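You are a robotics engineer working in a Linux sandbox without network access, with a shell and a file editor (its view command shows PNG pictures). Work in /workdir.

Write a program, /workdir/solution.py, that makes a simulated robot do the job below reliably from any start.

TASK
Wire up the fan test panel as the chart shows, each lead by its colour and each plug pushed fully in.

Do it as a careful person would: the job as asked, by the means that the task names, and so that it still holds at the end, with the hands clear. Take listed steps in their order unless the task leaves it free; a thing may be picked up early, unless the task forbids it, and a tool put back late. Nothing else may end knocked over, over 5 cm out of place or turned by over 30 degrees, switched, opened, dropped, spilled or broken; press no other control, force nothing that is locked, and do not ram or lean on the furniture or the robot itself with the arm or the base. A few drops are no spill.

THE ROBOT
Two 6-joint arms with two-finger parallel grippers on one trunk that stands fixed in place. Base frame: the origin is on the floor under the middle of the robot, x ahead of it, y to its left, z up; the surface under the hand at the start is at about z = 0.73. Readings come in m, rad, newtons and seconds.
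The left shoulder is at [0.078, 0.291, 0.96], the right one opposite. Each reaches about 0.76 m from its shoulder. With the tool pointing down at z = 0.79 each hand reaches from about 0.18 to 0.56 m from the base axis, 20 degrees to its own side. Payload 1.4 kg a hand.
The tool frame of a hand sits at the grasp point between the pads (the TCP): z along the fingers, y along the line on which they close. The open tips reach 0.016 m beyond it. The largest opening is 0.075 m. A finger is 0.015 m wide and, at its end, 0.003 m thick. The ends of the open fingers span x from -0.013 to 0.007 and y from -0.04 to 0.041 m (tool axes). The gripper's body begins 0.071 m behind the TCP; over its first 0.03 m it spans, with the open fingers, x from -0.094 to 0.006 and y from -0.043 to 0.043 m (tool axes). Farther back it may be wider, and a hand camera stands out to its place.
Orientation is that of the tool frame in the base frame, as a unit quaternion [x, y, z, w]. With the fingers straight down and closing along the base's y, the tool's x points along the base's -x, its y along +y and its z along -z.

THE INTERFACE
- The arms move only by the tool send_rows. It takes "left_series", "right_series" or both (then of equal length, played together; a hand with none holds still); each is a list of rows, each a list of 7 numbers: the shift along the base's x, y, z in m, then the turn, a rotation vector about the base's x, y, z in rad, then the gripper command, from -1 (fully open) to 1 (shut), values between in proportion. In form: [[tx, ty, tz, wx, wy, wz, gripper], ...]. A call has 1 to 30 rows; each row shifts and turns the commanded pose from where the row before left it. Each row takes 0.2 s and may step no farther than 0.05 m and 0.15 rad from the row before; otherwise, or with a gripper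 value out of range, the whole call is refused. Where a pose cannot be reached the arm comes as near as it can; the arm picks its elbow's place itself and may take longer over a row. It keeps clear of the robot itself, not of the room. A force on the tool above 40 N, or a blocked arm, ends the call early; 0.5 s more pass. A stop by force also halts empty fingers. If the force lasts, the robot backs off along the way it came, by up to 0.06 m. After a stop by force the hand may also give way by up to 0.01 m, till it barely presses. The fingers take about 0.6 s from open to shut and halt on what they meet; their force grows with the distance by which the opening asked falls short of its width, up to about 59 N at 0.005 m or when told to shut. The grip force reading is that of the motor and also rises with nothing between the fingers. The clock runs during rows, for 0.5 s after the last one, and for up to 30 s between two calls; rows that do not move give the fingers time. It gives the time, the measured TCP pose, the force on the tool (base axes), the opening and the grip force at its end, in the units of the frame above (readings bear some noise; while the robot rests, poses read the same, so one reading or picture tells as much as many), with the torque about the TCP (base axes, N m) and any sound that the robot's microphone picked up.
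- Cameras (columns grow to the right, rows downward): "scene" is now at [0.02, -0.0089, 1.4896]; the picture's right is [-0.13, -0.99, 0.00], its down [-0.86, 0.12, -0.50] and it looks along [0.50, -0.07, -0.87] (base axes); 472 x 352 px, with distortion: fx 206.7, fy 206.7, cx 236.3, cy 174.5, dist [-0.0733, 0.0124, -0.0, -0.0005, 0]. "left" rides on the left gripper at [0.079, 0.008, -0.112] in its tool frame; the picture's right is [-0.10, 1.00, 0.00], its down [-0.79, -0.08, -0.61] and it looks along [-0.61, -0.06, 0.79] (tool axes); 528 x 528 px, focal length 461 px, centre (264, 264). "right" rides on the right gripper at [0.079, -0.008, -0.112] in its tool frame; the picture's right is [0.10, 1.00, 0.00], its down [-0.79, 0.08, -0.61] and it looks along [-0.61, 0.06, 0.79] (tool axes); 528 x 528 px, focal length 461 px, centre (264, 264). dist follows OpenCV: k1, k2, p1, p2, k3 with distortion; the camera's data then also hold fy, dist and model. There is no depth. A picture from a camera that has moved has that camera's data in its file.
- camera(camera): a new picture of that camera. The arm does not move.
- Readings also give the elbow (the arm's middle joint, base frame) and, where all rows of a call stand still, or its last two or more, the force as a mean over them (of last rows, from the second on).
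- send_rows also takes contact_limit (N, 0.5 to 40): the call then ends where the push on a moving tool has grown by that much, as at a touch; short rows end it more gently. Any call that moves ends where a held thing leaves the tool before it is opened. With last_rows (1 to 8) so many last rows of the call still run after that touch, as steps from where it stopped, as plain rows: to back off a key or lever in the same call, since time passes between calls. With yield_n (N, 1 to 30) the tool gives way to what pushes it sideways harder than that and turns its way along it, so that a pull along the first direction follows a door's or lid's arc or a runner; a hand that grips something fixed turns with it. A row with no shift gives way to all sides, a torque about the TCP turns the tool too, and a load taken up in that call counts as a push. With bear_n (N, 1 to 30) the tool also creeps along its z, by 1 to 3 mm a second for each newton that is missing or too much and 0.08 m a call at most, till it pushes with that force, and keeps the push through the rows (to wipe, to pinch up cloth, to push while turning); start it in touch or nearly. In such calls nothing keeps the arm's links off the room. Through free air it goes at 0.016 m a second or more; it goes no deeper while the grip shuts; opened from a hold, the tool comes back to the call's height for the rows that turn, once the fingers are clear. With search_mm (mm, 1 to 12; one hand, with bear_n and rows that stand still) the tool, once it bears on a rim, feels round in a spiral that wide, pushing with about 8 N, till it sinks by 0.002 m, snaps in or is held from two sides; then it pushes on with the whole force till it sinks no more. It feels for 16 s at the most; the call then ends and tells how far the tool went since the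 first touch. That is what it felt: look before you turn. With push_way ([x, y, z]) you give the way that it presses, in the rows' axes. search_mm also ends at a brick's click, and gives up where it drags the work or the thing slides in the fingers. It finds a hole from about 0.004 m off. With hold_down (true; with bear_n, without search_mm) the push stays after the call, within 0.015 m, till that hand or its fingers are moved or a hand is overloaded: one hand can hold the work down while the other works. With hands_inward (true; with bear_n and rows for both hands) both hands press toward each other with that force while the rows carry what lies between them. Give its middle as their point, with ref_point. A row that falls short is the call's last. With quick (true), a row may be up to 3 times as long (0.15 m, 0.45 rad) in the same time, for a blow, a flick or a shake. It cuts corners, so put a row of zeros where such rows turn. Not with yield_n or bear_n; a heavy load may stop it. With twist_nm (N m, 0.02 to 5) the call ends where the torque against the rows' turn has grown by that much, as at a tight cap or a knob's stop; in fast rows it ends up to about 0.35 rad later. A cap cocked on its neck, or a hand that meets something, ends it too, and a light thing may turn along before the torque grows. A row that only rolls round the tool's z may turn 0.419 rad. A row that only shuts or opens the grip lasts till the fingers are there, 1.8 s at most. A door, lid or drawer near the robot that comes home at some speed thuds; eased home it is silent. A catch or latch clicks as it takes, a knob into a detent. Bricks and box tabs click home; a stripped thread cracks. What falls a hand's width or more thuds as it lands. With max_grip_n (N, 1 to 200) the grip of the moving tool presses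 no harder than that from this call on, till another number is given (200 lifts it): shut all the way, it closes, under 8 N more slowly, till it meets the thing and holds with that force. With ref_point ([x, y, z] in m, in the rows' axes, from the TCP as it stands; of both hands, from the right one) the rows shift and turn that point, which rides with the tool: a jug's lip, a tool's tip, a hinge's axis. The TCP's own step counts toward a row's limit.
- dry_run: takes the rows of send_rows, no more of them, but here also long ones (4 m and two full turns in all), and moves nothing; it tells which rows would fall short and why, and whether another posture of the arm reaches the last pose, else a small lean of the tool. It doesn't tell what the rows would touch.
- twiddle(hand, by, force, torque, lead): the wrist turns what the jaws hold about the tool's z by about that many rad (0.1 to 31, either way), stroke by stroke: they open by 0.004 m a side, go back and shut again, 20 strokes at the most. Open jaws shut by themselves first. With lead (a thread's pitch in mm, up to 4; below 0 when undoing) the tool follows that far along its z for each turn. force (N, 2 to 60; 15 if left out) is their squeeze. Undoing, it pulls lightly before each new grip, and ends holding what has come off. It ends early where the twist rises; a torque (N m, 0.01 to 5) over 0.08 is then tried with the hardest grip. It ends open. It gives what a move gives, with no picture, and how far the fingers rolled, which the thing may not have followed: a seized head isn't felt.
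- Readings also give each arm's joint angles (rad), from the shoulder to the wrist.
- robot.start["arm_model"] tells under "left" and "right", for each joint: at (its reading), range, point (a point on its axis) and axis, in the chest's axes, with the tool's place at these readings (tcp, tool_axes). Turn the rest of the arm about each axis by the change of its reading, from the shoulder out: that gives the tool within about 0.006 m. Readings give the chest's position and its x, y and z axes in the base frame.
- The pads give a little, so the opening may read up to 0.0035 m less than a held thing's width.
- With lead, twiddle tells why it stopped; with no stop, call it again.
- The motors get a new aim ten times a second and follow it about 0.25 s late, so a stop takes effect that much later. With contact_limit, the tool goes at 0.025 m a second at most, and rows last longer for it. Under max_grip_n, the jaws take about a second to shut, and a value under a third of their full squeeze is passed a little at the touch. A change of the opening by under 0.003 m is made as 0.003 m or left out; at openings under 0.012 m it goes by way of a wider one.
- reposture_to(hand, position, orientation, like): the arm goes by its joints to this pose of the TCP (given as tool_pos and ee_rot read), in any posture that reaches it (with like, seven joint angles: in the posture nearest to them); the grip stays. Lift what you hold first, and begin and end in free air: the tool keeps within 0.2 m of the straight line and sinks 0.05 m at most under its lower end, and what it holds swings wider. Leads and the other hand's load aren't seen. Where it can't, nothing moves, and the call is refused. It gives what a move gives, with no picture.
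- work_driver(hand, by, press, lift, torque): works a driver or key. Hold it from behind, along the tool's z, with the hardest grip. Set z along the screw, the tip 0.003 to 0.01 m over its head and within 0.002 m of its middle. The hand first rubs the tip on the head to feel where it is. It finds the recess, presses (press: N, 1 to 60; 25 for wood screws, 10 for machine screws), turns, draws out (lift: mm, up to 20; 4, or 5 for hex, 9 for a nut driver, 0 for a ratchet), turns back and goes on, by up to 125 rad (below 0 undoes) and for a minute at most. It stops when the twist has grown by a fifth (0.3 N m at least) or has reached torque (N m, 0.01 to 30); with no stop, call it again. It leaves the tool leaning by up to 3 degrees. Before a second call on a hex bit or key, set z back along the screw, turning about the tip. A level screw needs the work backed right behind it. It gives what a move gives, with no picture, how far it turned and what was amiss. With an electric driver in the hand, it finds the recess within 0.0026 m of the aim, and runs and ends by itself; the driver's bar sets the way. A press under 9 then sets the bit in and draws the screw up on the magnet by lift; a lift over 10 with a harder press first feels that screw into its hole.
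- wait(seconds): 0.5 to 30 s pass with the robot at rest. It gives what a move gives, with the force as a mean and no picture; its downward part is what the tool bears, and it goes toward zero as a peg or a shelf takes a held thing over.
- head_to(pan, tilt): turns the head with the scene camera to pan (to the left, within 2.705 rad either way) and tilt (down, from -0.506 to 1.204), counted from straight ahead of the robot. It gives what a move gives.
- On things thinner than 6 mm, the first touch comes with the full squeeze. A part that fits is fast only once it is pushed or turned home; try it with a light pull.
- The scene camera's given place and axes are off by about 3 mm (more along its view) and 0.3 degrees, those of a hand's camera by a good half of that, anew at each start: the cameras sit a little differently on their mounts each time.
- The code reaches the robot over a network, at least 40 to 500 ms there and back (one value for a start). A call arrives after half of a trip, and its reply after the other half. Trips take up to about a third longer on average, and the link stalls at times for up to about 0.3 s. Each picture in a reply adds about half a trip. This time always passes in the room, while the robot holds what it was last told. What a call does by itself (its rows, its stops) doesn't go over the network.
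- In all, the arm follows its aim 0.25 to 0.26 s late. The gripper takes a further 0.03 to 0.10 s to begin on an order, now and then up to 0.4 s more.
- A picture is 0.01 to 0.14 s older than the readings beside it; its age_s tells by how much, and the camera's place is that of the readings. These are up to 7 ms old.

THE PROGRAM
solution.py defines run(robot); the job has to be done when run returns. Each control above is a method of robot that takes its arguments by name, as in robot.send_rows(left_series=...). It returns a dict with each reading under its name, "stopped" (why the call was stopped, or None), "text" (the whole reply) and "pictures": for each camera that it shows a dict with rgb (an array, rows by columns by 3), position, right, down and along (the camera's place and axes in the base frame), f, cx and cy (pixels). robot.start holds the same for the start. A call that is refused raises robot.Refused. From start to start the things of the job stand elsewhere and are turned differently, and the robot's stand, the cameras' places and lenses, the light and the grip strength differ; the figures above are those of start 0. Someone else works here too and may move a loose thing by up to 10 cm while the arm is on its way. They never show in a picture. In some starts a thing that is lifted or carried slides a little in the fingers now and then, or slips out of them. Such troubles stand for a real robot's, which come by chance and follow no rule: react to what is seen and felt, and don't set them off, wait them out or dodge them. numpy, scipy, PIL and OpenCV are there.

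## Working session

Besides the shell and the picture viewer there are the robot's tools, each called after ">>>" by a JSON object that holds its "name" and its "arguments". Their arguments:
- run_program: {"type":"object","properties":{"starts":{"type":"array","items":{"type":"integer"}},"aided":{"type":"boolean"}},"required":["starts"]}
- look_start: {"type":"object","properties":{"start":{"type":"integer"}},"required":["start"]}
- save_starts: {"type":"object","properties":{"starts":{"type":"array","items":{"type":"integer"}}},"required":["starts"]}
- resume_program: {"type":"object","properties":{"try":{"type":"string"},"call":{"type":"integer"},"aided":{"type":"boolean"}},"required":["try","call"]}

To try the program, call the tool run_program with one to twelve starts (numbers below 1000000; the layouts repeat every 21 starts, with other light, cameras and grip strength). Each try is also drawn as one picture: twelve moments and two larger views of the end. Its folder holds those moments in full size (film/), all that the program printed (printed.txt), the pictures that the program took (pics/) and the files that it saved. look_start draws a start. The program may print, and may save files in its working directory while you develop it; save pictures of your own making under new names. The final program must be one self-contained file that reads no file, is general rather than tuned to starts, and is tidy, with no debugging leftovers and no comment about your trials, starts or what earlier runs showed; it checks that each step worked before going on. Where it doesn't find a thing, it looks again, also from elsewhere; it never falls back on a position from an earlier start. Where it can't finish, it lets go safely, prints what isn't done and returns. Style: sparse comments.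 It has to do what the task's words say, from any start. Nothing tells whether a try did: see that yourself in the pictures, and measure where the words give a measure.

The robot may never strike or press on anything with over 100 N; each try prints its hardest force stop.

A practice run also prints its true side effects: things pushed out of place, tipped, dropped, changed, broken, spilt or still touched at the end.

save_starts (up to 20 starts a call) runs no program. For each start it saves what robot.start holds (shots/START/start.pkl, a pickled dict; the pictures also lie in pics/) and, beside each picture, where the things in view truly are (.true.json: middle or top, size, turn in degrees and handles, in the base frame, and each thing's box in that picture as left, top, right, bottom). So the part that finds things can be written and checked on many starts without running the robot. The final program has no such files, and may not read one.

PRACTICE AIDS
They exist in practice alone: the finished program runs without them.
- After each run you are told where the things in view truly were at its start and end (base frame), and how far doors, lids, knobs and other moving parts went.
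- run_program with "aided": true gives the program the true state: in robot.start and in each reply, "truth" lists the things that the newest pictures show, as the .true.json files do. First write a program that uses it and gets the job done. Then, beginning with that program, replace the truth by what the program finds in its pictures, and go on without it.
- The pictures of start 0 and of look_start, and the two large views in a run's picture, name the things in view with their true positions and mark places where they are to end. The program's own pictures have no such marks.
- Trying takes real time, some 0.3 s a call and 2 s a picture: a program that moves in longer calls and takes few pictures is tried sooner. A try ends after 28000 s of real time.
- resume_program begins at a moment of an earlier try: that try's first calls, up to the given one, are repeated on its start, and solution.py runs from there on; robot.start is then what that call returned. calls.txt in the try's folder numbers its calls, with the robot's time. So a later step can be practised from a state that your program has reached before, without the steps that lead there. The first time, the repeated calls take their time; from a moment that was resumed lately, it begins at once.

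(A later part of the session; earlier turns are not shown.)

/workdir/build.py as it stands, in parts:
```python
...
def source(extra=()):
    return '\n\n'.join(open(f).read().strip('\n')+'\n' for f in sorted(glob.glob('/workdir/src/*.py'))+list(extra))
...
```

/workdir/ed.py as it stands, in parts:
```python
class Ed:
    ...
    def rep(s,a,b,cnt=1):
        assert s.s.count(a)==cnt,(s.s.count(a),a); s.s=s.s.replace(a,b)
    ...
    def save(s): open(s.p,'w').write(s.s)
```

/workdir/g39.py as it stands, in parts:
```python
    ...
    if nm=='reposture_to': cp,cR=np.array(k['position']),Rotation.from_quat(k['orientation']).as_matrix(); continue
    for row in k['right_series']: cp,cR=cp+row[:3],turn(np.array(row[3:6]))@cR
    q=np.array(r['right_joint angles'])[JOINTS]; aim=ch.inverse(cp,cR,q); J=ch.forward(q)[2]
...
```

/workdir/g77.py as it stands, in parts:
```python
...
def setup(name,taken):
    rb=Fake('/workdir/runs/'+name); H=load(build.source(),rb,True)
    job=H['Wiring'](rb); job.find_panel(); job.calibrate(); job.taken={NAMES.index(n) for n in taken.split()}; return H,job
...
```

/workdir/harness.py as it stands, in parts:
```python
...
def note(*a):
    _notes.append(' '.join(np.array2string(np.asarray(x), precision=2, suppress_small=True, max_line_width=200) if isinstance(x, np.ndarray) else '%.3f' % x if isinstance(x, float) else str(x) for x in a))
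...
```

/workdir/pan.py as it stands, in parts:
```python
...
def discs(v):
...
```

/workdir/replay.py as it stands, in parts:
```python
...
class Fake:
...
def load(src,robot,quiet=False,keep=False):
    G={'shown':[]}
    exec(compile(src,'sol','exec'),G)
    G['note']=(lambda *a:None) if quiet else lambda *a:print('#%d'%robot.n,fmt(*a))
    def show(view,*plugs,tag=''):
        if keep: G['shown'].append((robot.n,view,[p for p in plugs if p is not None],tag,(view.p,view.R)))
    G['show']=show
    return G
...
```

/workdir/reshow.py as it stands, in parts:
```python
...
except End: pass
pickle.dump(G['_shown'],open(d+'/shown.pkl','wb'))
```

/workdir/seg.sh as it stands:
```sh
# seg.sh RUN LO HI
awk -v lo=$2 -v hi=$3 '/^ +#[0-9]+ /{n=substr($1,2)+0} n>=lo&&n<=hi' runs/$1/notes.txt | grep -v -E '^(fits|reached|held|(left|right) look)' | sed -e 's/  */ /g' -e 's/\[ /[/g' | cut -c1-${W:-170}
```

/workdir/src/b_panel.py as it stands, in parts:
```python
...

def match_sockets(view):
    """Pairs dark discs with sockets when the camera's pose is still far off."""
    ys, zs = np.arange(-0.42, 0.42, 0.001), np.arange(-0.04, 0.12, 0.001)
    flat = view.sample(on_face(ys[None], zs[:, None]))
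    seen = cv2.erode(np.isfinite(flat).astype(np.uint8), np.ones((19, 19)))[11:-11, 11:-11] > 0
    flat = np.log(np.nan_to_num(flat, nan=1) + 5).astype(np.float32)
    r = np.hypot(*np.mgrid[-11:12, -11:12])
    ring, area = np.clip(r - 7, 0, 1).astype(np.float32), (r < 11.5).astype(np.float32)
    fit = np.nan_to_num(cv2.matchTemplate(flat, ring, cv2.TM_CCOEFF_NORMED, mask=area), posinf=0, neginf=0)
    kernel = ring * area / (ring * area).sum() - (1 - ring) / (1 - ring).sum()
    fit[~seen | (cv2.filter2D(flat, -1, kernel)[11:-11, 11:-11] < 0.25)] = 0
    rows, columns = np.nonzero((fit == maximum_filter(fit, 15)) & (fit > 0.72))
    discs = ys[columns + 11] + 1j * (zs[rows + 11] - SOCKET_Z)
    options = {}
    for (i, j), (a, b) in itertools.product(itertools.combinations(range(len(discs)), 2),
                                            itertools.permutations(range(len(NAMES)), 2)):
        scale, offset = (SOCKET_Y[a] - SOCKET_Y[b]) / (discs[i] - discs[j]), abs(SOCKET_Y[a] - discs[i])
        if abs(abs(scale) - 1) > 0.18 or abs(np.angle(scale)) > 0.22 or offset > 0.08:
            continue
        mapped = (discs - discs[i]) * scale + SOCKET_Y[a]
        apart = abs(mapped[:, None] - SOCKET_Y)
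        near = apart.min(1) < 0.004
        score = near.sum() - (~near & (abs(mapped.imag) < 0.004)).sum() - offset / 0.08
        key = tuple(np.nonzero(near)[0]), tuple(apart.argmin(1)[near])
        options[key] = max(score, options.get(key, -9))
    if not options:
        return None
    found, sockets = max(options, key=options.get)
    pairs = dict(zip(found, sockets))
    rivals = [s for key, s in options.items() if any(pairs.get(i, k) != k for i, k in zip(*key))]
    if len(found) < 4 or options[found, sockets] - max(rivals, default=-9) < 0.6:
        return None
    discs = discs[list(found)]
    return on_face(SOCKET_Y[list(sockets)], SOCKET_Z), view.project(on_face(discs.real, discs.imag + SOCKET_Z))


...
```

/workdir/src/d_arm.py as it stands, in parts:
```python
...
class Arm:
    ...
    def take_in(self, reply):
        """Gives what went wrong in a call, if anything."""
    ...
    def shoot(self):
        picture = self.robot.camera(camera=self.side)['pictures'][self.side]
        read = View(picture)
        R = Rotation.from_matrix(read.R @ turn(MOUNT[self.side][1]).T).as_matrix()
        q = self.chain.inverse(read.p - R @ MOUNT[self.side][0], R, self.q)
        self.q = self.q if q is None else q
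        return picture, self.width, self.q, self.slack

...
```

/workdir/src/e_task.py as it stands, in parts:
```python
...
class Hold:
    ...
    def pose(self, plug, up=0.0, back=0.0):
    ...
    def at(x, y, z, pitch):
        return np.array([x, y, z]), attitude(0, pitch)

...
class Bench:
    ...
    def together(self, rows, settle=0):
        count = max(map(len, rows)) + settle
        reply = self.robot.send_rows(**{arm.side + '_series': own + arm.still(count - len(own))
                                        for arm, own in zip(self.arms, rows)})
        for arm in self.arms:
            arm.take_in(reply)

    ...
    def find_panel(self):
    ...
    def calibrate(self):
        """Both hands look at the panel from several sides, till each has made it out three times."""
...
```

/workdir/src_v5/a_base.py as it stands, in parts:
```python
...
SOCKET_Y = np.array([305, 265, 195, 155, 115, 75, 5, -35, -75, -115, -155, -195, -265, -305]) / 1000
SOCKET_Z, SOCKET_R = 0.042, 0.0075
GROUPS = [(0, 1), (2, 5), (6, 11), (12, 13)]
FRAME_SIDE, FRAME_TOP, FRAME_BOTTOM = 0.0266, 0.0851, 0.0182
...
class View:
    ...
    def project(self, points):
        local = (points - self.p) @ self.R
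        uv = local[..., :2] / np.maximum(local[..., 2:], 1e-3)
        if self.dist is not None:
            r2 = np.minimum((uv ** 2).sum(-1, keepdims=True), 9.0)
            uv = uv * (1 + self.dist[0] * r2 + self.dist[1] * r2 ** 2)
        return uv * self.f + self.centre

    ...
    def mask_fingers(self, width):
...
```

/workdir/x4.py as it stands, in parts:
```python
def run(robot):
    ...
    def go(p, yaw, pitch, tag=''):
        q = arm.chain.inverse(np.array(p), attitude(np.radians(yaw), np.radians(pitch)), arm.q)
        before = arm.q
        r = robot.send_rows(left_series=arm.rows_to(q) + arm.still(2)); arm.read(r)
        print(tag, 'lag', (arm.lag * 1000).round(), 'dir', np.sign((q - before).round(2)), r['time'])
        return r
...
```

```bash
cd /workdir && sed -n 140,310p src/a_base.py; cat replay.py
```

```text
        tcp, tool, jac, at = self.forward(q)
        parts = [((at[1] + at[2]) / 2, 1.2, 2), ((at[2] + at[3]) / 2, 1.0, 3), (at[4], 0.6, 4),
                 (tcp - tool @ [0.044, 0, 0.11], 0.8, 6)]
        torque = np.zeros(6)
        for centre, mass, n in parts:
            torque[:n] += (jac[3:, :n].T * np.cross(centre - at[:n], -9.8 * mass * Z)).sum(1)
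        return torque


class Calibration:
    """Kalman filter for where the hands truly are, fed by what they see of the panel.

    State: the panel's place and yaw, then for each arm its joint offsets, its sag, its
    backlash and a short-lived rest of the pose error.
    """
    SIZE = 17
    REST = np.array([0.0008] * 3 + [0.0025] * 3)

    def __init__(self, chains):
        self.first = {side: 4 + self.SIZE * k for k, side in enumerate(chains)}
        self.chains = chains
        self.x = np.zeros(4 + 2 * self.SIZE)
        self.x[:3] = 0.5, 0, TABLE_Z
        self.cov = np.zeros((len(self.x),) * 2)
        self.cov[:4, :4] = np.diag([0.006, 0.004, 0.002, 0.01]) ** 2
        self.seen_at = {side: chain.at for side, chain in chains.items()}
        for side, k in self.first.items():
            jac = chains[side].forward(chains[side].at)[2][:3]
            info = np.diag(np.radians([1.5, 1.5, 2, 3, 3, 3]) ** -2) + jac.T @ jac / 0.01 ** 2
            self.cov[k:k + 6, k:k + 6] = np.linalg.inv(info)
            rest = np.r_[0.001, 0.003, 0.003, 0.0004, 0.0005, self.REST]
            self.cov[k + 6:k + self.SIZE, k + 6:k + self.SIZE] = np.diag(rest ** 2)
            self.x[k + 9:k + 11] = PLAY, -0.0008

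    def to_panel(self, p, R):
        W = turn(-Z * self.x[3])
        return W @ (p - self.x[:3]), W @ R

    def to_base(self, p, R):
        W = turn(Z * self.x[3])
        return W @ p + self.x[:3], W @ R

    def _terms(self, side, q, slack):
        terms = np.c_[np.eye(6), np.zeros((6, 5))]
        terms[[1, 2, 3], [6, 7, 8]] = (self.chains[side].load(q) - [0, 6, 4, 0, 0, 0])[1:4]
        terms[[0, 1], [9, 10]] = slack
        return terms

    def _memory(self, side, q):
        return np.exp(-norm(q - self.seen_at[side]) / 0.5)

    def pose(self, side, q, slack):
        k = self.first[side]
        own = self.x[k:k + self.SIZE]
        p, R = self.to_panel(*self.chains[side].forward(q + self._terms(side, q, slack) @ own[:11])[:2])
        rest = own[11:] * self._memory(side, q)
        return p + rest[:3], turn(rest[3:]) @ R

    def joints(self, side, p, R, seed, slack):
        """The readings at which the tool is truly at this pose, or None."""
        k = self.first[side]
        own, q = self.x[k:k + self.SIZE], seed
        for _ in range(2):
            rest = own[11:] * self._memory(side, q)
            true = self.chains[side].inverse(*self.to_base(p - rest[:3], turn(-rest[3:]) @ R), q)
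            if true is None:
                return None
            q = true - self._terms(side, true, slack) @ own[:11]
        return q

    def expect(self, side, q, slack):
        """Moves the filter on to these readings and gives the covariance of the tool's pose."""
        k = self.first[side]
        rest = slice(k + 11, k + self.SIZE)
        keep = min(self._memory(side, q), 0.95)
        self.x[rest] *= keep
        self.cov[rest] *= keep
        self.cov[:, rest] *= keep
        self.cov[rest, rest] += np.diag(self.REST ** 2) * (1 - keep ** 2)
        self.seen_at[side] = q
        terms, W = self._terms(side, q, slack), turn(-Z * self.x[3])
        jac = self.chains[side].forward(q + terms @ self.x[k:k + 11])[2]
        self.jac = np.zeros((6, len(self.x)))
        self.jac[:3, :3] = -W
        self.jac[:, 3] = -np.r_[np.cross(Z, self.pose(side, q, slack)[0]), Z]
        self.jac[:, k:k + 11] = np.r_[W @ jac[:3], W @ jac[3:]] @ terms
        self.jac[:, rest] = np.eye(6)
        return self.jac @ self.cov @ self.jac.T

    def update(self, shift, cov):
        """Takes in the corrected pose (as a shift from the expected one) and its covariance."""
        prior = self.jac @ self.cov @ self.jac.T
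        gain = self.cov @ self.jac.T @ np.linalg.inv(prior)
        self.x = self.x + gain @ shift
        self.cov = self.cov - gain @ (prior - cov) @ gain.T
        self.cov = (self.cov + self.cov.T) / 2


class View:
    """A picture with its camera's pose."""

    def __init__(self, picture, p=None, R=None):
        self.rgb = picture['rgb'].astype(np.float32)
        self.grey = self.rgb.mean(2)
        self.f = np.array([picture['f'], picture.get('fy', picture['f'])])
        self.centre = np.array([picture['cx'], picture['cy']]) - 0.5
        self.dist = picture.get('dist')
        self.p = np.array(picture['position']) if p is None else p
        self.R = np.c_[picture['right'], picture['down'], picture['along']] if R is None else R
        self.free = np.ones(self.grey.shape, np.float32)
        self.tool = None
        self.registered = False
        self.colours = self.edges = None

    def project(self, points):
        local = (points - self.p) @ self.R
        uv = local[..., :2] / np.maximum(local[..., 2:], 1e-3)
        if self.dist is not None:
            r2 = np.minimum((uv ** 2).sum(-1, keepdims=True), 9.0)
            uv = uv * (1 + self.dist[0] * r2 + self.dist[1] * r2 ** 2)
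        return uv * self.f + self.centre

    def at(self, uv, image, outside=0.0):
        if image.ndim == 3:
            return np.stack([self.at(uv, image[..., c], outside) for c in range(image.shape[2])], -1)
        return map_coordinates(image, [uv[..., 1], uv[..., 0]], order=1, cval=outside)

    def sample(self, points):
        """Grey values at these points; NaN where they are hidden or out of the picture."""
        uv = self.project(points)
        return np.where(self.at(uv, self.free) > 0.99, self.at(uv, self.grey), np.nan)

    def warp(self, points, image):
        uv = np.clip(self.project(points), -9, 9999).astype(np.float32)
        return cv2.remap(image, uv[..., 0], uv[..., 1], cv2.INTER_LINEAR)

    def on_table(self, uv):
        """Where the rays through these pixels meet the table."""
        flat = (uv - self.centre) / self.f
        if self.dist is not None:
            flat = cv2.undistortPoints(flat.reshape(-1, 1, 2), np.eye(3), np.array(self.dist)).reshape(uv.shape)
        rays = np.concatenate([flat, np.ones(uv.shape[:-1] + (1,))], -1) @ self.R.T
        return self.p + rays * (-self.p[2] / np.minimum(rays[..., 2:], -0.01))

    def blocked(self, points, low, high):
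        """Whether a box lies between the camera and each point."""
        rays = points - self.p + 1e-9
        a, b = (low - self.p) / rays, (high - self.p) / rays
        return np.maximum(np.minimum(a, b).max(-1), 0) < np.minimum(np.maximum(a, b).min(-1), 1)

    def moved(self, shift):
        """Camera pose after a shift and turn about the tool's point."""
        R = turn(shift[3:])
        return self.tool[0] + shift[:3] + R @ (self.p - self.tool[0]), R @ self.R

    def move(self, shift):
        self.p, self.R = self.moved(shift)
        self.tool = self.tool[0] + shift[:3], turn(shift[3:]) @ self.tool[1]

    def mask_fingers(self, width):
        hidden = np.zeros(self.grey.shape, np.uint8)
        for sign, outline in itertools.product((-1, 1), (FINGER, FINGER_PAD)):
            points = (outline + Y * width / 2) * [1, sign, 1]
            uv = self.project(self.tool[0] + points @ self.tool[1].T)
            cv2.fillPoly(hidden, [np.round(uv * 8).astype(np.int32)], 1, shift=3)
        self.fingers = hidden.copy()
        hidden[int(0.745 * len(hidden)):] = 1
        self.free = 1 - cv2.dilate(hidden, np.ones((7, 7), np.uint8)).astype(np.float32)


import pickle,glob,sys,os,build,numpy as np,cv2
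np.set_printoptions(suppress=True,linewidth=200,precision=2)
class End(BaseException): pass
class Fake:
    class Refused(Exception): pass
    def __init__(s,d,upto=10**9):
        s.start,s.log=pickle.load(open(d+'/log.pkl','rb')); s.n=0; s.upto=upto
        files={c:[f for f in sorted(glob.glob(f'{d}/pics/*_{c}.png'),key=lambda f:int(os.path.basename(f).split('_')[0])) if not os.path.basename(f).startswith('000_')] for c in ('left','right','scene')}
        for name,k,r in s.log:
            if isinstance(r,dict):
                for c,p in r['pictures'].items(): p['file']=files[c].pop(0)
    def __getattr__(s,name):
        def call(**k):
            if s.n>=min(len(s.log),s.upto) or s.log[s.n][0]!=name: print('replay ends at',s.n,name); raise End
            r=s.log[s.n][2]; s.n+=1
            if isinstance(r,str): raise s.Refused(r)
            return {**r,'pictures':{c:{**p,'rgb':cv2.imread(p['file'])[...,::-1].copy()} for c,p in r['pictures'].items()}}
        return call
def fmt(*a): return ' '.join(np.array2string(np.asarray(x),precision=2,suppress_small=True,max_line_width=200) if isinstance(x,np.ndarray) else '%.3f'%x if isinstance(x,float) else str(x) for x in a)
def load(src,robot,quiet=False,keep=False):
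    G={'shown':[]}
    exec(compile(src,'sol','exec'),G)
    G['note']=(lambda *a:None) if quiet else lambda *a:print('#%d'%robot.n,fmt(*a))
    def show(view,*plugs,tag=''):
        if keep: G['shown'].append((robot.n,view,[p for p in plugs if p is not None],tag,(view.p,view.R)))
    G['show']=show
    return G
def render(G,item,crop=None,scale=2):
    n,v,plugs,tag,(v.p,v.R)=item
    hand=v.dist is None; H,W=v.grey.shape
    im=v.rgb[...,::-1].astype(np.uint8); im=cv2.resize(im[::-1,::-1] if hand else im,None,fx=scale,fy=scale,interpolation=cv2.INTER_CUBIC)
    px=lambda u:tuple(np.round((((np.array([W,H])-.5-u) if hand else u+.5)*scale-.5)).clip(-9999,9999).astype(int).tolist())
    for pl in plugs:
        pts,_=G['plug_outline'](v,pl)
        for u in v.project(pl.points(pts)): cv2.circle(im,px(u),0 if scale<3 else 1,(255,0,255),-1)
        cv2.circle(im,px(v.project(pl.shoulder+pl.way*.014)),2,(255,255,0),-1)
    for k in range(14): cv2.drawMarker(im,px(v.project(G['socket'](k))),(0,255,0),0,5)
    if crop: im=im[crop[1]*scale:crop[3]*scale,crop[0]*scale:crop[2]*scale].copy()
    cv2.putText(im,f'#{n} {tag}'+('' if v.registered or not hand else ' UNREG'),(5,18),0,.6,(0,255,255),2)
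    return im
def sheet(ims,cols,out='/workdir/v/a.png'):
    h,w=max(i.shape[0] for i in ims),max(i.shape[1] for i in ims)
    ims=[np.pad(i,((0,h-i.shape[0]),(0,w-i.shape[1]),(0,0))) for i in ims]
    while len(ims)%cols: ims.append(np.zeros_like(ims[0]))
    cv2.imwrite(out,np.vstack([np.hstack(ims[i:i+cols]) for i in range(0,len(ims),cols)]))
def replay(d,upto=10**9,own=False,extra=(),quiet=False):
    rb=Fake(d,upto)
    src=open(d+'/solution.py').read().split('import pickle as _pickle')[0] if own else build.source(extra)
    G=load(src,rb,quiet)
    try: G['run'](rb)
    except End: pass
    return G,rb
```

```bash
cd /workdir && cat > g79.py <<'E'
import sys
from replay import *
name=sys.argv[1]
rb=Fake('/workdir/runs/'+name,28)
src=build.source().replace("    if not options:\n        return None\n    found, sockets","    note('discs',np.c_[discs.real,discs.imag].T*1000,sorted([(round(s,2),k[0],k[1]) for k,s in options.items()])[::-1][:3])\n    if not options:\n        return None\n    found, sockets")
G=load(src,rb)
import numpy as np
np.set_printoptions(legacy='1.25')
try: G['run'](rb)
except End: pass
E
python3 g79.py 024_start40 | grep -A2 -E 'discs' | cut -c1-260 | head -60
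```

```text
#8 discs [[-120.  -78.  -37.   73.  113.  152.  190.]
 [  -7.   -5.   -4.   -1.    0.    1.    3.]] [(6.97, (0, 1, 2, 3, 4, 5, 6), (9, 8, 7, 5, 4, 3, 2)), (4.97, (1, 2, 3, 4, 5, 6), (8, 7, 5, 4, 3, 2)), (4.89, (0, 1, 2, 3, 4, 5), (9, 8, 7, 5, 4, 3))]
#8 left look [-0.42 -3.35  1.63 -0.06 -0.11  1.94] at [-151.24   37.15  169.54]
--
#9 discs [[-296. -185. -147. -109.  -72.]
 [  -6.    6.   11.   15.   19.]] [(4.86, (0, 1, 2, 3, 4), (13, 11, 10, 9, 8)), (4.61, (0, 1, 2, 3, 4), (12, 10, 9, 8, 7)), (2.86, (0, 1, 2, 3), (13, 11, 10, 9))]
#9 right look None at [-151.57 -238.6   169.57]
#9 discs [[-298. -193.]
 [  10.   20.]] [(1.85, (0, 1), (13, 11)), (1.57, (0, 1), (12, 10))]
#9 right look None at [-155.18 -350.95  144.35]
--
#12 discs [[-191. -153.]
 [  13.   16.]] [(1.83, (0, 1), (11, 10)), (1.52, (0, 1), (10, 9)), (1.04, (0, 1), (9, 8))]
#12 right look None at [-110.54 -299.12   87.67]
#12 discs [[-299. -193.]
 [  10.   19.]] [(1.85, (0, 1), (13, 11)), (1.56, (0, 1), (12, 10))]
#12 right look None at [-154.41 -351.6   144.  ]
#12 discs [[-297. -185. -148. -110.  -72.]
 [  -6.    6.   11.   15.   19.]] [(4.87, (0, 1, 2, 3, 4), (13, 11, 10, 9, 8)), (4.59, (0, 1, 2, 3, 4), (12, 10, 9, 8, 7)), (2.87, (0, 2, 3, 4), (13, 10, 9, 8))]
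#12 right look None at [-151.   -239.24  169.23]
--
#15 discs [[-260. -193. -156.]
 [   9.   16.   20.]] [(2.87, (0, 1, 2), (12, 11, 10)), (2.18, (0, 1, 2), (11, 9, 8)), (0.48, (1, 2), (10, 9))]
#15 right look None at [-151.14 -319.54  169.93]
#15 discs [[-297. -185. -148. -110.  -72.]
 [  -6.    6.   10.   15.   19.]] [(4.87, (0, 1, 2, 3, 4), (13, 11, 10, 9, 8)), (4.59, (0, 1, 2, 3, 4), (12, 10, 9, 8, 7)), (2.87, (0, 2, 3, 4), (13, 10, 9, 8))]
#15 right look None at [-150.91 -239.58  169.07]
#15 discs [[-299. -193.]
 [  10.   19.]] [(1.85, (0, 1), (13, 11)), (1.56, (0, 1), (12, 10))]
#15 right look None at [-154.21 -351.94  143.84]
#15 discs [[-191. -154.]
 [  13.   16.]] [(1.83, (0, 1), (11, 10)), (1.52, (0, 1), (10, 9)), (1.04, (0, 1), (9, 8))]
#15 right look None at [-110.39 -299.42   87.51]
--
#18 discs [[-301. -263. -198.]
 [  13.   16.   22.]] [(2.83, (0, 1, 2), (13, 12, 11)), (0.52, (0, 2), (12, 10))]
#18 right look None at [-150.63 -378.13  168.41]
#18 discs [[-191. -154.]
 [  13.   16.]] [(1.83, (0, 1), (11, 10)), (1.52, (0, 1), (10, 9)), (1.04, (0, 1), (9, 8))]
#18 right look None at [-110.35 -299.37   87.53]
#18 discs [[-299. -193.]
 [  10.   19.]] [(1.85, (0, 1), (13, 11)), (1.56, (0, 1), (12, 10))]
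#18 right look None at [-154.18 -351.89  143.86]
#18 discs [[-297. -185. -148. -110.  -72.]
 [  -6.    6.   10.   15.   19.]] [(4.87, (0, 1, 2, 3, 4), (13, 11, 10, 9, 8)), (4.59, (0, 1, 2, 3, 4), (12, 10, 9, 8, 7)), (2.87, (0, 2, 3, 4), (13, 10, 9, 8))]
#18 right look None at [-150.86 -239.53  169.09]
#18 discs [[-260. -193. -156.]
 [   9.   16.   20.]] [(2.87, (0, 1, 2), (12, 11, 10)), (2.18, (0, 1, 2), (11, 9, 8)), (0.48, (1, 2), (10, 9))]
#18 right look None at [-151.11 -319.5   169.95]
--
#21 discs [[-295. -187. -148. -110.]
 [  -1.   10.   14.   18.]] [(3.87, (0, 1, 2, 3), (13, 11, 10, 9)), (3.62, (0, 1, 2, 3), (12, 10, 9, 8)), (1.8, (1, 2, 3), (11, 10, 9))]
#21 right look None at [-149.67 -265.6   159.22]
#21 discs [[-260. -193. -156.]
 [   9.   16.   20.]] [(2.87, (0, 1, 2), (12, 11, 10)), (2.18, (0, 1, 2), (11, 9, 8)), (0.48, (1, 2), (10, 9))]
#21 right look None at [-151.44 -319.46  169.96]
#21 discs [[-297. -185. -148. -110.  -72.]
 [  -6.    6.   10.   14.   18.]] [(4.87, (0, 1, 2, 3, 4), (13, 11, 10, 9, 8)), (4.59, (0, 1, 2, 3, 4), (12, 10, 9, 8, 7)), (2.87, (0, 2, 3, 4), (13, 10, 9, 8))]
#21 right look None at [-151.19 -239.5   169.09]
#21 discs [[-299. -193.]
```

```bash
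cd /workdir && cat ed.py && python3 - <<'E'
from ed import Ed
e=Ed('b_panel.py')
e.rep("""    discs = ys[columns + 11] + 1j * (zs[rows + 11] - SOCKET_Z)
    options = {}
""","""    discs = ys[columns + 11] + 1j * (zs[rows + 11] - SOCKET_Z)
    blank = (cv2.erode(seen.astype(np.uint8), np.ones((7, 7))) > 0) & (maximum_filter(fit, 15) < 0.5)
    options = {}
""")
e.rep("""        score = near.sum() - (~near & (abs(mapped.imag) < 0.004)).sum() - offset / 0.08
""","""        due = ((SOCKET_Y - SOCKET_Y[a]) / scale + discs[i] - ys[11] + 1j * (SOCKET_Z - zs[11])) * 1000
        missing = map_coordinates(blank, [due.imag, due.real], order=0).sum()
        score = near.sum() - (~near & (abs(mapped.imag) < 0.004)).sum() - missing - offset / 0.08
""")
e.save()
E
cat > g80.py <<'E'
import sys
from replay import *
np.set_printoptions(legacy='1.25')
src=build.source().replace("    if not options:\n        return None\n    found, sockets","    OPT.append((len(discs),sorted([(round(s,2),k[0],k[1]) for k,s in options.items()])[::-1]))\n    if not options:\n        return None\n    found, sockets")
for d in sorted(glob.glob('/workdir/runs/'+sys.argv[1])):
    rb=Fake(d); sh=pickle.load(open(d+'/shown.pkl','rb'))
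    G=load(src,rb,True); G['OPT']=[]
    job=G['Wiring'](rb); job.find_panel()
    out=[]
    # uncorrected views of the first looks
    n=rb.n
    while n<len(rb.log) and n<27 and rb.log[n][0]=='send_rows' and 'left_series' in rb.log[n][1] and 'right_series' in rb.log[n][1]:
        r=rb.send_rows()
        for arm in job.arms: arm.take_in(r)
        for arm in job.arms:
            picture,width,q,slack=arm.shoot()
            p,R=job.calibration.pose(arm.side,q,slack)
            v=G['View'](picture,p+R@arm.mount[0],R@arm.mount[1]); v.tool=p,R; v.mask_fingers(width)
            res=G['match_sockets'](v); nd,o=G['OPT'][-1]
            if res is None: out.append(arm.side[0]+'-%d'%nd)
            else:
                pairs=dict(zip(o[0][1],o[0][2])); riv=[s for s,a,b in o if any(pairs.get(i,k)!=k for i,k in zip(a,b))]
                e=[e for e in sh if e['id'][0]==rb.n+1 and e['reg']]
                err='?'
                if e:
                    v.p,v.R=e[-1]['p'],e[-1]['R']; err='' if abs(v.project(res[0])-res[1]).max()<4 else 'WRONG'
                out.append(arm.side[0]+'%d:%.1f%s'%(len(res[0]),o[0][0]-max(riv,default=-9),err))
        n=rb.n
    print(d.split('/')[-1],' '.join(out))
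E
python3 g80.py '024_*'
```

```text
class Ed:
    def __init__(s,p): s.p='/workdir/src/'+p; s.s=open(s.p).read()
    def rep(s,a,b,cnt=1):
        assert s.s.count(a)==cnt,(s.s.count(a),a); s.s=s.s.replace(a,b)
    def block(s,start,end,new):
        i=s.s.index(start); j=s.s.index(end,i); s.s=s.s[:i]+new+s.s[j:]
    def save(s): open(s.p,'w').write(s.s)
024_start21 l6:5.4WRONG r4:3.2? l6:6.3WRONG r5:4.2? l5:2.4WRONG r4:2.3?
024_start22 l4:3.0WRONG r4:3.3? l5:3.6WRONG r6:6.3? l5:2.4WRONG r4:1.4?
024_start23 l4:3.3WRONG r5:4.0? l5:6.3WRONG r4:1.5? l5:2.3WRONG r4:2.1?
024_start28 l7:5.4WRONG r4:3.4? l-7 r6:1.5? l4:4.4WRONG r-3
024_start29 l4:3.5WRONG r5:4.2? l6:4.4WRONG r7:5.2? l-3 r4:2.3?
024_start32 l-5 r-3 l-7 r6:2.5? l-2 r-3 l6:6.2WRONG r-3
024_start33 l5:3.4WRONG r6:4.4? l6:3.5WRONG r6:6.0? l-3 r5:2.1?
024_start35 l6:5.3WRONG r4:2.4? l7:1.4WRONG r6:3.5? l4:5.3WRONG r4:1.5?
024_start37 l6:2.3? r-2 l-6 r4:1.2? l4:1.3? r-1 l6:4.3? r-3 l5:6.4? r-3 l-7 r4:1.2? l6:6.8? r-3 l6:2.3? r-3
024_start38 l4:3.5WRONG r5:3.5? l5:6.1WRONG r5:3.1? l-3 r4:2.2?
024_start39 l4:5.5WRONG r4:2.5? l5:1.4WRONG r5:2.5? l4:6.0WRONG r4:1.4?
024_start40 l7:4.4? r-2 l7:2.3? r4:1.3? l4:1.3? r-2 l6:4.3? r-3 l6:8.3? r-3 l-7 r4:1.2? l6:6.3? r-3 l6:2.3? r-3
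```

```bash
cd /workdir && sed -i 's/==rb.n+1 and/==rb.n and/' g80.py && sed -i "s/out.append(arm.side\[0\]+'-%d'%nd)/out.append(arm.side[0]+'-%d'%nd+(str([(s,b) for s,a,b in o[:1]+[x for x in o if any(dict(zip(o[0][1],o[0][2])).get(i,k)!=k for i,k in zip(x[1],x[2]))][:1]]) if nd>3 else ''))/" g80.py && python3 g80.py '024_*'; python3 g80.py '016_*'
```

```text
024_start21 l6:5.4 r4:3.2 l6:6.3 r5:4.2 l5:2.4 r4:2.3
024_start22 l4:3.0 r4:3.3 l5:3.6 r6:6.3 l5:2.4 r4:1.4
024_start23 l4:3.3 r5:4.0 l5:6.3 r4:1.5 l5:2.3 r4:2.1
024_start28 l7:5.4 r4:3.4 l-7[(6.96, (9, 8, 7, 6, 4, 3, 2)), (6.5, (10, 9, 8, 7, 5, 4, 3))] r6:1.5 l4:4.4 r-3
024_start29 l4:3.5 r5:4.2 l6:4.4 r7:5.2 l-3 r4:2.3
024_start32 l-5[(4.71, (0, 3, 2, 4, 6)), (4.49, (1, 4, 3, 5, 7))] r-3 l-7[(6.76, (2, 3, 4, 6, 7, 8, 9)), (6.51, (3, 4, 5, 7, 8, 9, 10))] r6:2.5 l-2 r-3 l6:6.2 r-3
024_start33 l5:3.4 r6:4.4 l6:3.5 r6:6.0 l-3 r5:2.1
024_start35 l6:5.3 r4:2.4 l7:1.4 r6:3.5 l4:5.3 r4:1.5
024_start37 l6:2.3 r-2 l-6[(5.81, (9, 8, 7, 4, 3, 2)), (5.62, (10, 9, 8, 5, 4, 3))] r4:1.2? l4:1.3 r-1 l6:4.3 r-3 l5:6.4 r-3 l-7[(6.84, (9, 8, 7, 6, 4, 3, 2)), (6.58, (10, 9, 8, 7, 5, 4, 3))] r4:1.2? l6:6.8 r-3 l6:2.3 r-3
024_start38 l4:3.5 r5:3.5 l5:6.1 r5:3.1 l-3 r4:2.2
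024_start39 l4:5.5 r4:2.5 l5:1.4 r5:2.5 l4:6.0 r4:1.4
024_start40 l7:4.4 r-2 l7:2.3 r4:1.3? l4:1.3 r-2 l6:4.3 r-3 l6:8.3 r-3 l-7[(6.92, (9, 8, 7, 6, 4, 3, 2)), (6.58, (10, 9, 8, 7, 5, 4, 3))] r4:1.2? l6:6.3 r-3 l6:2.3 r-3
016_start10 l6:5.5 r4:3.3 l6:4.4 r5:3.5 l-3 r4:2.3
016_start11 l-5[(4.76, (0, 2, 3, 4, 6)), (4.46, (1, 3, 4, 5, 7))] r-3 l-7[(6.83, (2, 3, 4, 6, 7, 8, 9)), (6.59, (3, 4, 5, 7, 8, 9, 10))] r6:2.5 l-2 r-3
016_start12 l6:5.3 r6:4.3 l6:4.3 r6:5.1 l-3 r4:2.2
016_start13 l6:6.4 r-3 l6:1.2 r5:2.5 l4:6.2 r4:1.2
016_start14 l6:6.2 r4:2.5 l7:1.3 r6:2.5 l-3 r4:1.4
016_start15 l4:3.4 r5:4.2 l6:4.3 r7:5.2 l-3 r4:2.3
016_start2 l5:5.4 r5:4.2 l6:6.5 r5:4.1 l5:2.5 r5:2.2
016_start3 l6:2.4 r4:3.4 l-7[(2.88, (3, 4, 7, 8, 9)), (2.55, (2, 3, 6, 7, 8))] r6:2.5 l-3 r-3
016_start4 l4:3.5 r5:3.3 l5:0.9 r7:5.3 l-3 r4:2.3
016_start5 l6:2.5 r-3 l-6[(5.94, (2, 3, 4, 7, 8, 9)), (5.46, (3, 4, 5, 8, 9, 10))] r5:2.5 l4:4.5 r-2
016_start6 l4:3.5 r5:3.4 l6:4.3 r5:3.4 l-3 r5:2.4
016_start9 l5:3.4 r5:4.4 l5:4.3 r6:3.1 l-3 r4:2.2
```

```bash
cd /workdir && python3 - <<'E'
from ed import Ed
e=Ed('b_panel.py')
e.rep("""    blank = (cv2.erode(seen.astype(np.uint8), np.ones((7, 7))) > 0) & (maximum_filter(fit, 15) < 0.5)
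    options = {}
""","""    blank = (cv2.erode(seen.astype(np.uint8), np.ones((7, 7))) > 0) & (maximum_filter(fit, 15) < 0.5)
    ridge = maximum_filter(np.minimum(np.roll(flat, 3, 1), np.roll(flat, -3, 1)) - flat, (1, 7))[11:-11, 11:-11]
    uprights = seen * np.where(ridge > 0.06, 1.0, -1.0)
    sides = np.array([[SOCKET_Y[a] + FRAME_SIDE, SOCKET_Y[b] - FRAME_SIDE] for a, b in GROUPS]).reshape(-1, 1)
    sides = sides + 1j * np.linspace(-0.018, 0.018, 7)
    options = {}
""")
e.rep("""        due = ((SOCKET_Y - SOCKET_Y[a]) / scale + discs[i] - ys[11] + 1j * (SOCKET_Z - zs[11])) * 1000
        missing = map_coordinates(blank, [due.imag, due.real], order=0).sum()
        score = near.sum() - (~near & (abs(mapped.imag) < 0.004)).sum() - missing - offset / 0.08
""","""        due = [((own - SOCKET_Y[a]) / scale + discs[i] - ys[11] + 1j * (SOCKET_Z - zs[11])) * 1000 for own in (SOCKET_Y, sides)]
        missing, lines = (map_coordinates(image, [at.imag, at.real], order=0) for image, at in zip((blank, uprights), due))
        score = near.sum() - (~near & (abs(mapped.imag) < 0.004)).sum() - missing.sum() + lines.mean(1).sum() - offset / 0.08
""")
e.rep("if len(found) < 4 or options[found, sockets] - max(rivals, default=-9) < 0.6:","if len(found) < 3 or options[found, sockets] - max(rivals, default=-9) < (1.0 if len(found) > 3 else 2.5):")
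e.save()
E
sed -i 's/if nd>3/if nd>2/' g80.py; python3 g80.py '024_*'; python3 g80.py '016_*'
```

```text
024_start21 l6:10.1 r4:6.9 l6:13.1 r5:8.9 l5:4.7 r4:4.3
024_start22 l4:6.6 r4:6.6 l5:7.9 r6:11.0 l5:5.0 r4:4.5
024_start23 l4:5.7 r5:8.9 l5:11.3 r4:2.6 l5:4.8 r4:3.7
024_start28 l7:10.8 r4:6.1 l7:1.6 r6:3.5 l4:8.6 r3:4.4
024_start29 l4:8.9 r5:8.5 l6:8.8 r7:7.0 l3:7.9 r4:4.9
024_start32 l5:2.5 r3:5.1 l7:1.9 r6:4.5 l-2 r3:4.3 l6:10.7 r3:6.1
024_start33 l5:9.1 r6:8.8 l6:7.3 r6:10.8 l3:7.5 r5:4.3
024_start35 l6:12.0 r4:6.0 l7:4.4 r6:7.3 l4:10.8 r4:4.1
024_start37 l6:5.4 r-2 l-6[(5.81, (9, 8, 7, 4, 3, 2)), (4.9, (10, 9, 8, 5, 4, 3))] r4:3.3? l4:3.9 r-1 l6:8.6 r3:5.4? l5:11.3 r3:6.9? l7:2.5 r4:4.5? l6:10.7 r3:5.9? l6:6.3 r3:6.1?
024_start38 l4:7.8 r5:7.4 l5:10.9 r5:6.0 l3:7.5 r4:4.8
024_start39 l4:11.0 r4:5.6 l5:4.4 r5:5.3 l4:11.0 r4:3.2
024_start40 l7:8.1 r-2 l7:3.1 r4:4.0? l4:4.3 r-2 l6:8.4 r3:5.7? l6:14.8 r3:6.9? l7:3.2 r4:4.7? l6:12.3 r3:6.1? l6:6.3 r3:6.5?
016_start10 l6:10.6 r4:7.0 l6:8.9 r5:7.5 l3:7.6 r4:4.0
016_start11 l5:2.8? r3:5.5? l7:1.6? r6:4.4 l-2 r3:4.0
016_start12 l6:10.8 r6:8.5 l6:8.6 r6:9.0 l3:7.6 r4:4.6
016_start13 l6:12.9 r3:5.2? l6:4.7 r5:5.5 l4:11.0 r4:3.0
016_start14 l6:13.2 r4:5.5 l7:4.2 r6:6.2 l3:9.3 r4:3.8
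016_start15 l4:7.7 r5:8.8 l6:8.6 r7:8.9 l3:7.7 r4:5.0
016_start2 l5:7.5 r5:8.6 l6:11.3 r5:4.7 l5:4.6 r5:3.3
016_start3 l6:6.8 r4:6.2 l5:1.7 r6:4.2 l3:9.0 r3:4.4
016_start4 l4:8.7 r5:7.9 l5:4.3 r7:9.7 l3:7.2 r4:4.2
016_start5 l6:5.8 r3:4.3 l6:1.2 r5:4.8 l4:8.3 r-2
016_start6 l4:8.2 r5:6.4 l6:8.3 r5:7.5 l3:7.6 r5:4.8
016_start9 l5:7.9 r5:9.0 l5:9.3 r6:4.5 l3:7.8 r4:4.5
```

```bash
cd /workdir && cat > g81.py <<'E'
import sys
from replay import *
for name in sys.argv[1:]:
    print(name)
    rb=Fake('/workdir/runs/'+name,28); G=load(build.source(),rb)
    N=G['note']; G['note']=lambda *a: N(*a) if a[1:2]==('look',) else None
    job=G['Wiring'](rb)
    try: job.find_panel(); job.calibrate()
    except End: pass
E
python3 g81.py 024_start40 024_start37 016_start11 | cut -c1-120
```

```text
024_start40Traceback (most recent call last):
  File "/workdir/g81.py", line 8, in <module>
    try: job.find_panel(); job.calibrate()
         ~~~~~~~~~~~~~~^^
  File "sol", line 1347, in find_panel
  File "sol", line 1360, in note_places
  File "/workdir/g81.py", line 6, in <lambda>
    N=G['note']; G['note']=lambda *a: N(*a) if a[1:2]==('look',) else None
                                               ^^^^^^^^^^^^^^^^^
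ValueError: The truth value of an array with more than one element is ambiguous. Use a.any() or a.all()
```

```bash
cd /workdir && W=150 sh seg.sh 024_start28 64 260 | grep -v -E '^ (left|right) at|^ #|^(steer|slide)' | head -70; python3 look.py 024_start28 64 260 'lying,hover,drawn,film'
```

```text
found white [-78.29 -174.65 6.56 8.65 1. ] [-85.22 -119.99 6.43 51.6 1. ]
PLAN white [-75.9 -108.24 6.46] 51.599 1 try 0 cover 0.133
HOLD left 0.593 0.000 None
hover 0.967 [-0.5 -0.06 0.04] -0.390 tilt -0.000
touch [1. -0.11 1.74]
test 1 touched 2.739 tip [8.7 -1.65 0.83] False
seat 23 tip [13.88 -1.97 2.24] snap
RESULT 1 True
found white [-29.14 -96.83 6.35 33.16 0.69]
PLAN white [-16.58 -88.62 6.33] 33.156 LOW try 0 cover 0.733
HOLD left 0.593 0.000 None
hover 1.000 [4.59 8.56 0.17] 10.721 tilt -0.000
hover 1.000 [1.22 0.92 0. ] 0.527 tilt -0.000
SETBACK the grip reads 0.0 mm
found white [-21.68 -85.46 6.64 46.7 1. ]
PLAN white [-11.39 -74.54 6.7 ] 46.702 LOW try 1 cover 0.167
HOLD left 0.593 -0.600 None
hover 1.000 [-0.88 -0.25 -0.2 ] 0.496 tilt -0.000
MOVE white LOW by barrel [-110. -60. 6.5]
found white [-109.82 -40.42 6.5 81.55 0.93]
PLAN white [-107.61 -25.59 6.48] 81.553 LOW by cord try 0 cover 2.167
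HOLD left 0.000 0.000 0.051
cord 0.8723531 14.000
pinched 0.000
SETBACK the grip on the cord reads 0.0 mm
found white [-57.81 -58.14 6.16 47.82 0.95]
PLAN white [-47.74 -47.02 6.14] 47.820 LOW by cord try 1 cover 0.578
HOLD left 0.230 0.000 0.056
cord 0.9780373 7.500
pinched 0.000
SETBACK the grip on the cord reads 0.0 mm
found white [-52.99 -88.08 6.5 -2.76 1. ]
PLAN white [-38.01 -88.81 6.56] -2.764 LOW by cord try 2 cover 0.378
HOLD left 0.230 0.000 0.091
cord 0.8316551 5.000
pinched 2.200
MOVE white LOW by cord [-110. -20. 6.5]
found white [-103.1 -61.43 6.32 73.96 0.98]
PLAN white [-98.96 -47.01 6.26] 73.963 LOW try 0 cover 0.000
HOLD left 0.593 -0.300 None
SETBACK the plug is not where it was seen
DRAW white 155.000
pull 6 tip [10.65 -1.18 -2.52]
pull 10 tip [9.42 -0.78 -2.83]
pull 14 tip [5.84 -0.96 -5.64]
TROUBLE stopped in row 2 (left hand): the arm was blocked; the commanded pose is now the measured one []
pull 18 tip [13.8 -0.92 0.72]
pull 22 tip [-100.67 -0.38 -48.5 ]
SLID [0.74 -0.24 7. ]
HOIST white [-100. 275. 6.5]
touch [1.42 -0.35 1.48]
test 1 touched 2.457 tip [1.91 -0.44 -0.24] False
touch [0.25 0.41 0.96]
test 1 touched 0.248 tip [0.39 -0.14 -1.14] False
touch [1.14 0.42 4.78]
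test 1 touched 2.425 tip [2.68 -0.45 -0.96] False
touch [1.23 -0.04 0.73]
test 1 touched 1.234 tip [1.64 1.11 -1.34] False
touch [2. 0.68 2.62]
test 1 touched 2.884 tip [2.29 -1.45 -1.35] False
touch [0.61 0.03 0.52]
test 1 touched 0.607 tip [1.01 -1.3 -3.66] False
SETBACK the pin did not find the socket
found white [-122.45 176.78 6.55 70.31 1. ]
PLAN white [-117.39 190.91 6.55] 70.307 LOW try 0 cover 0.444
HOLD left 0.593 0.000 None
hover 1.000 [-0.75 -2.93 -0.05] -2.247 tilt 6.814
hover 0.985 [1.01 3.86 0. ] 0.292 tilt -0.000
28
```

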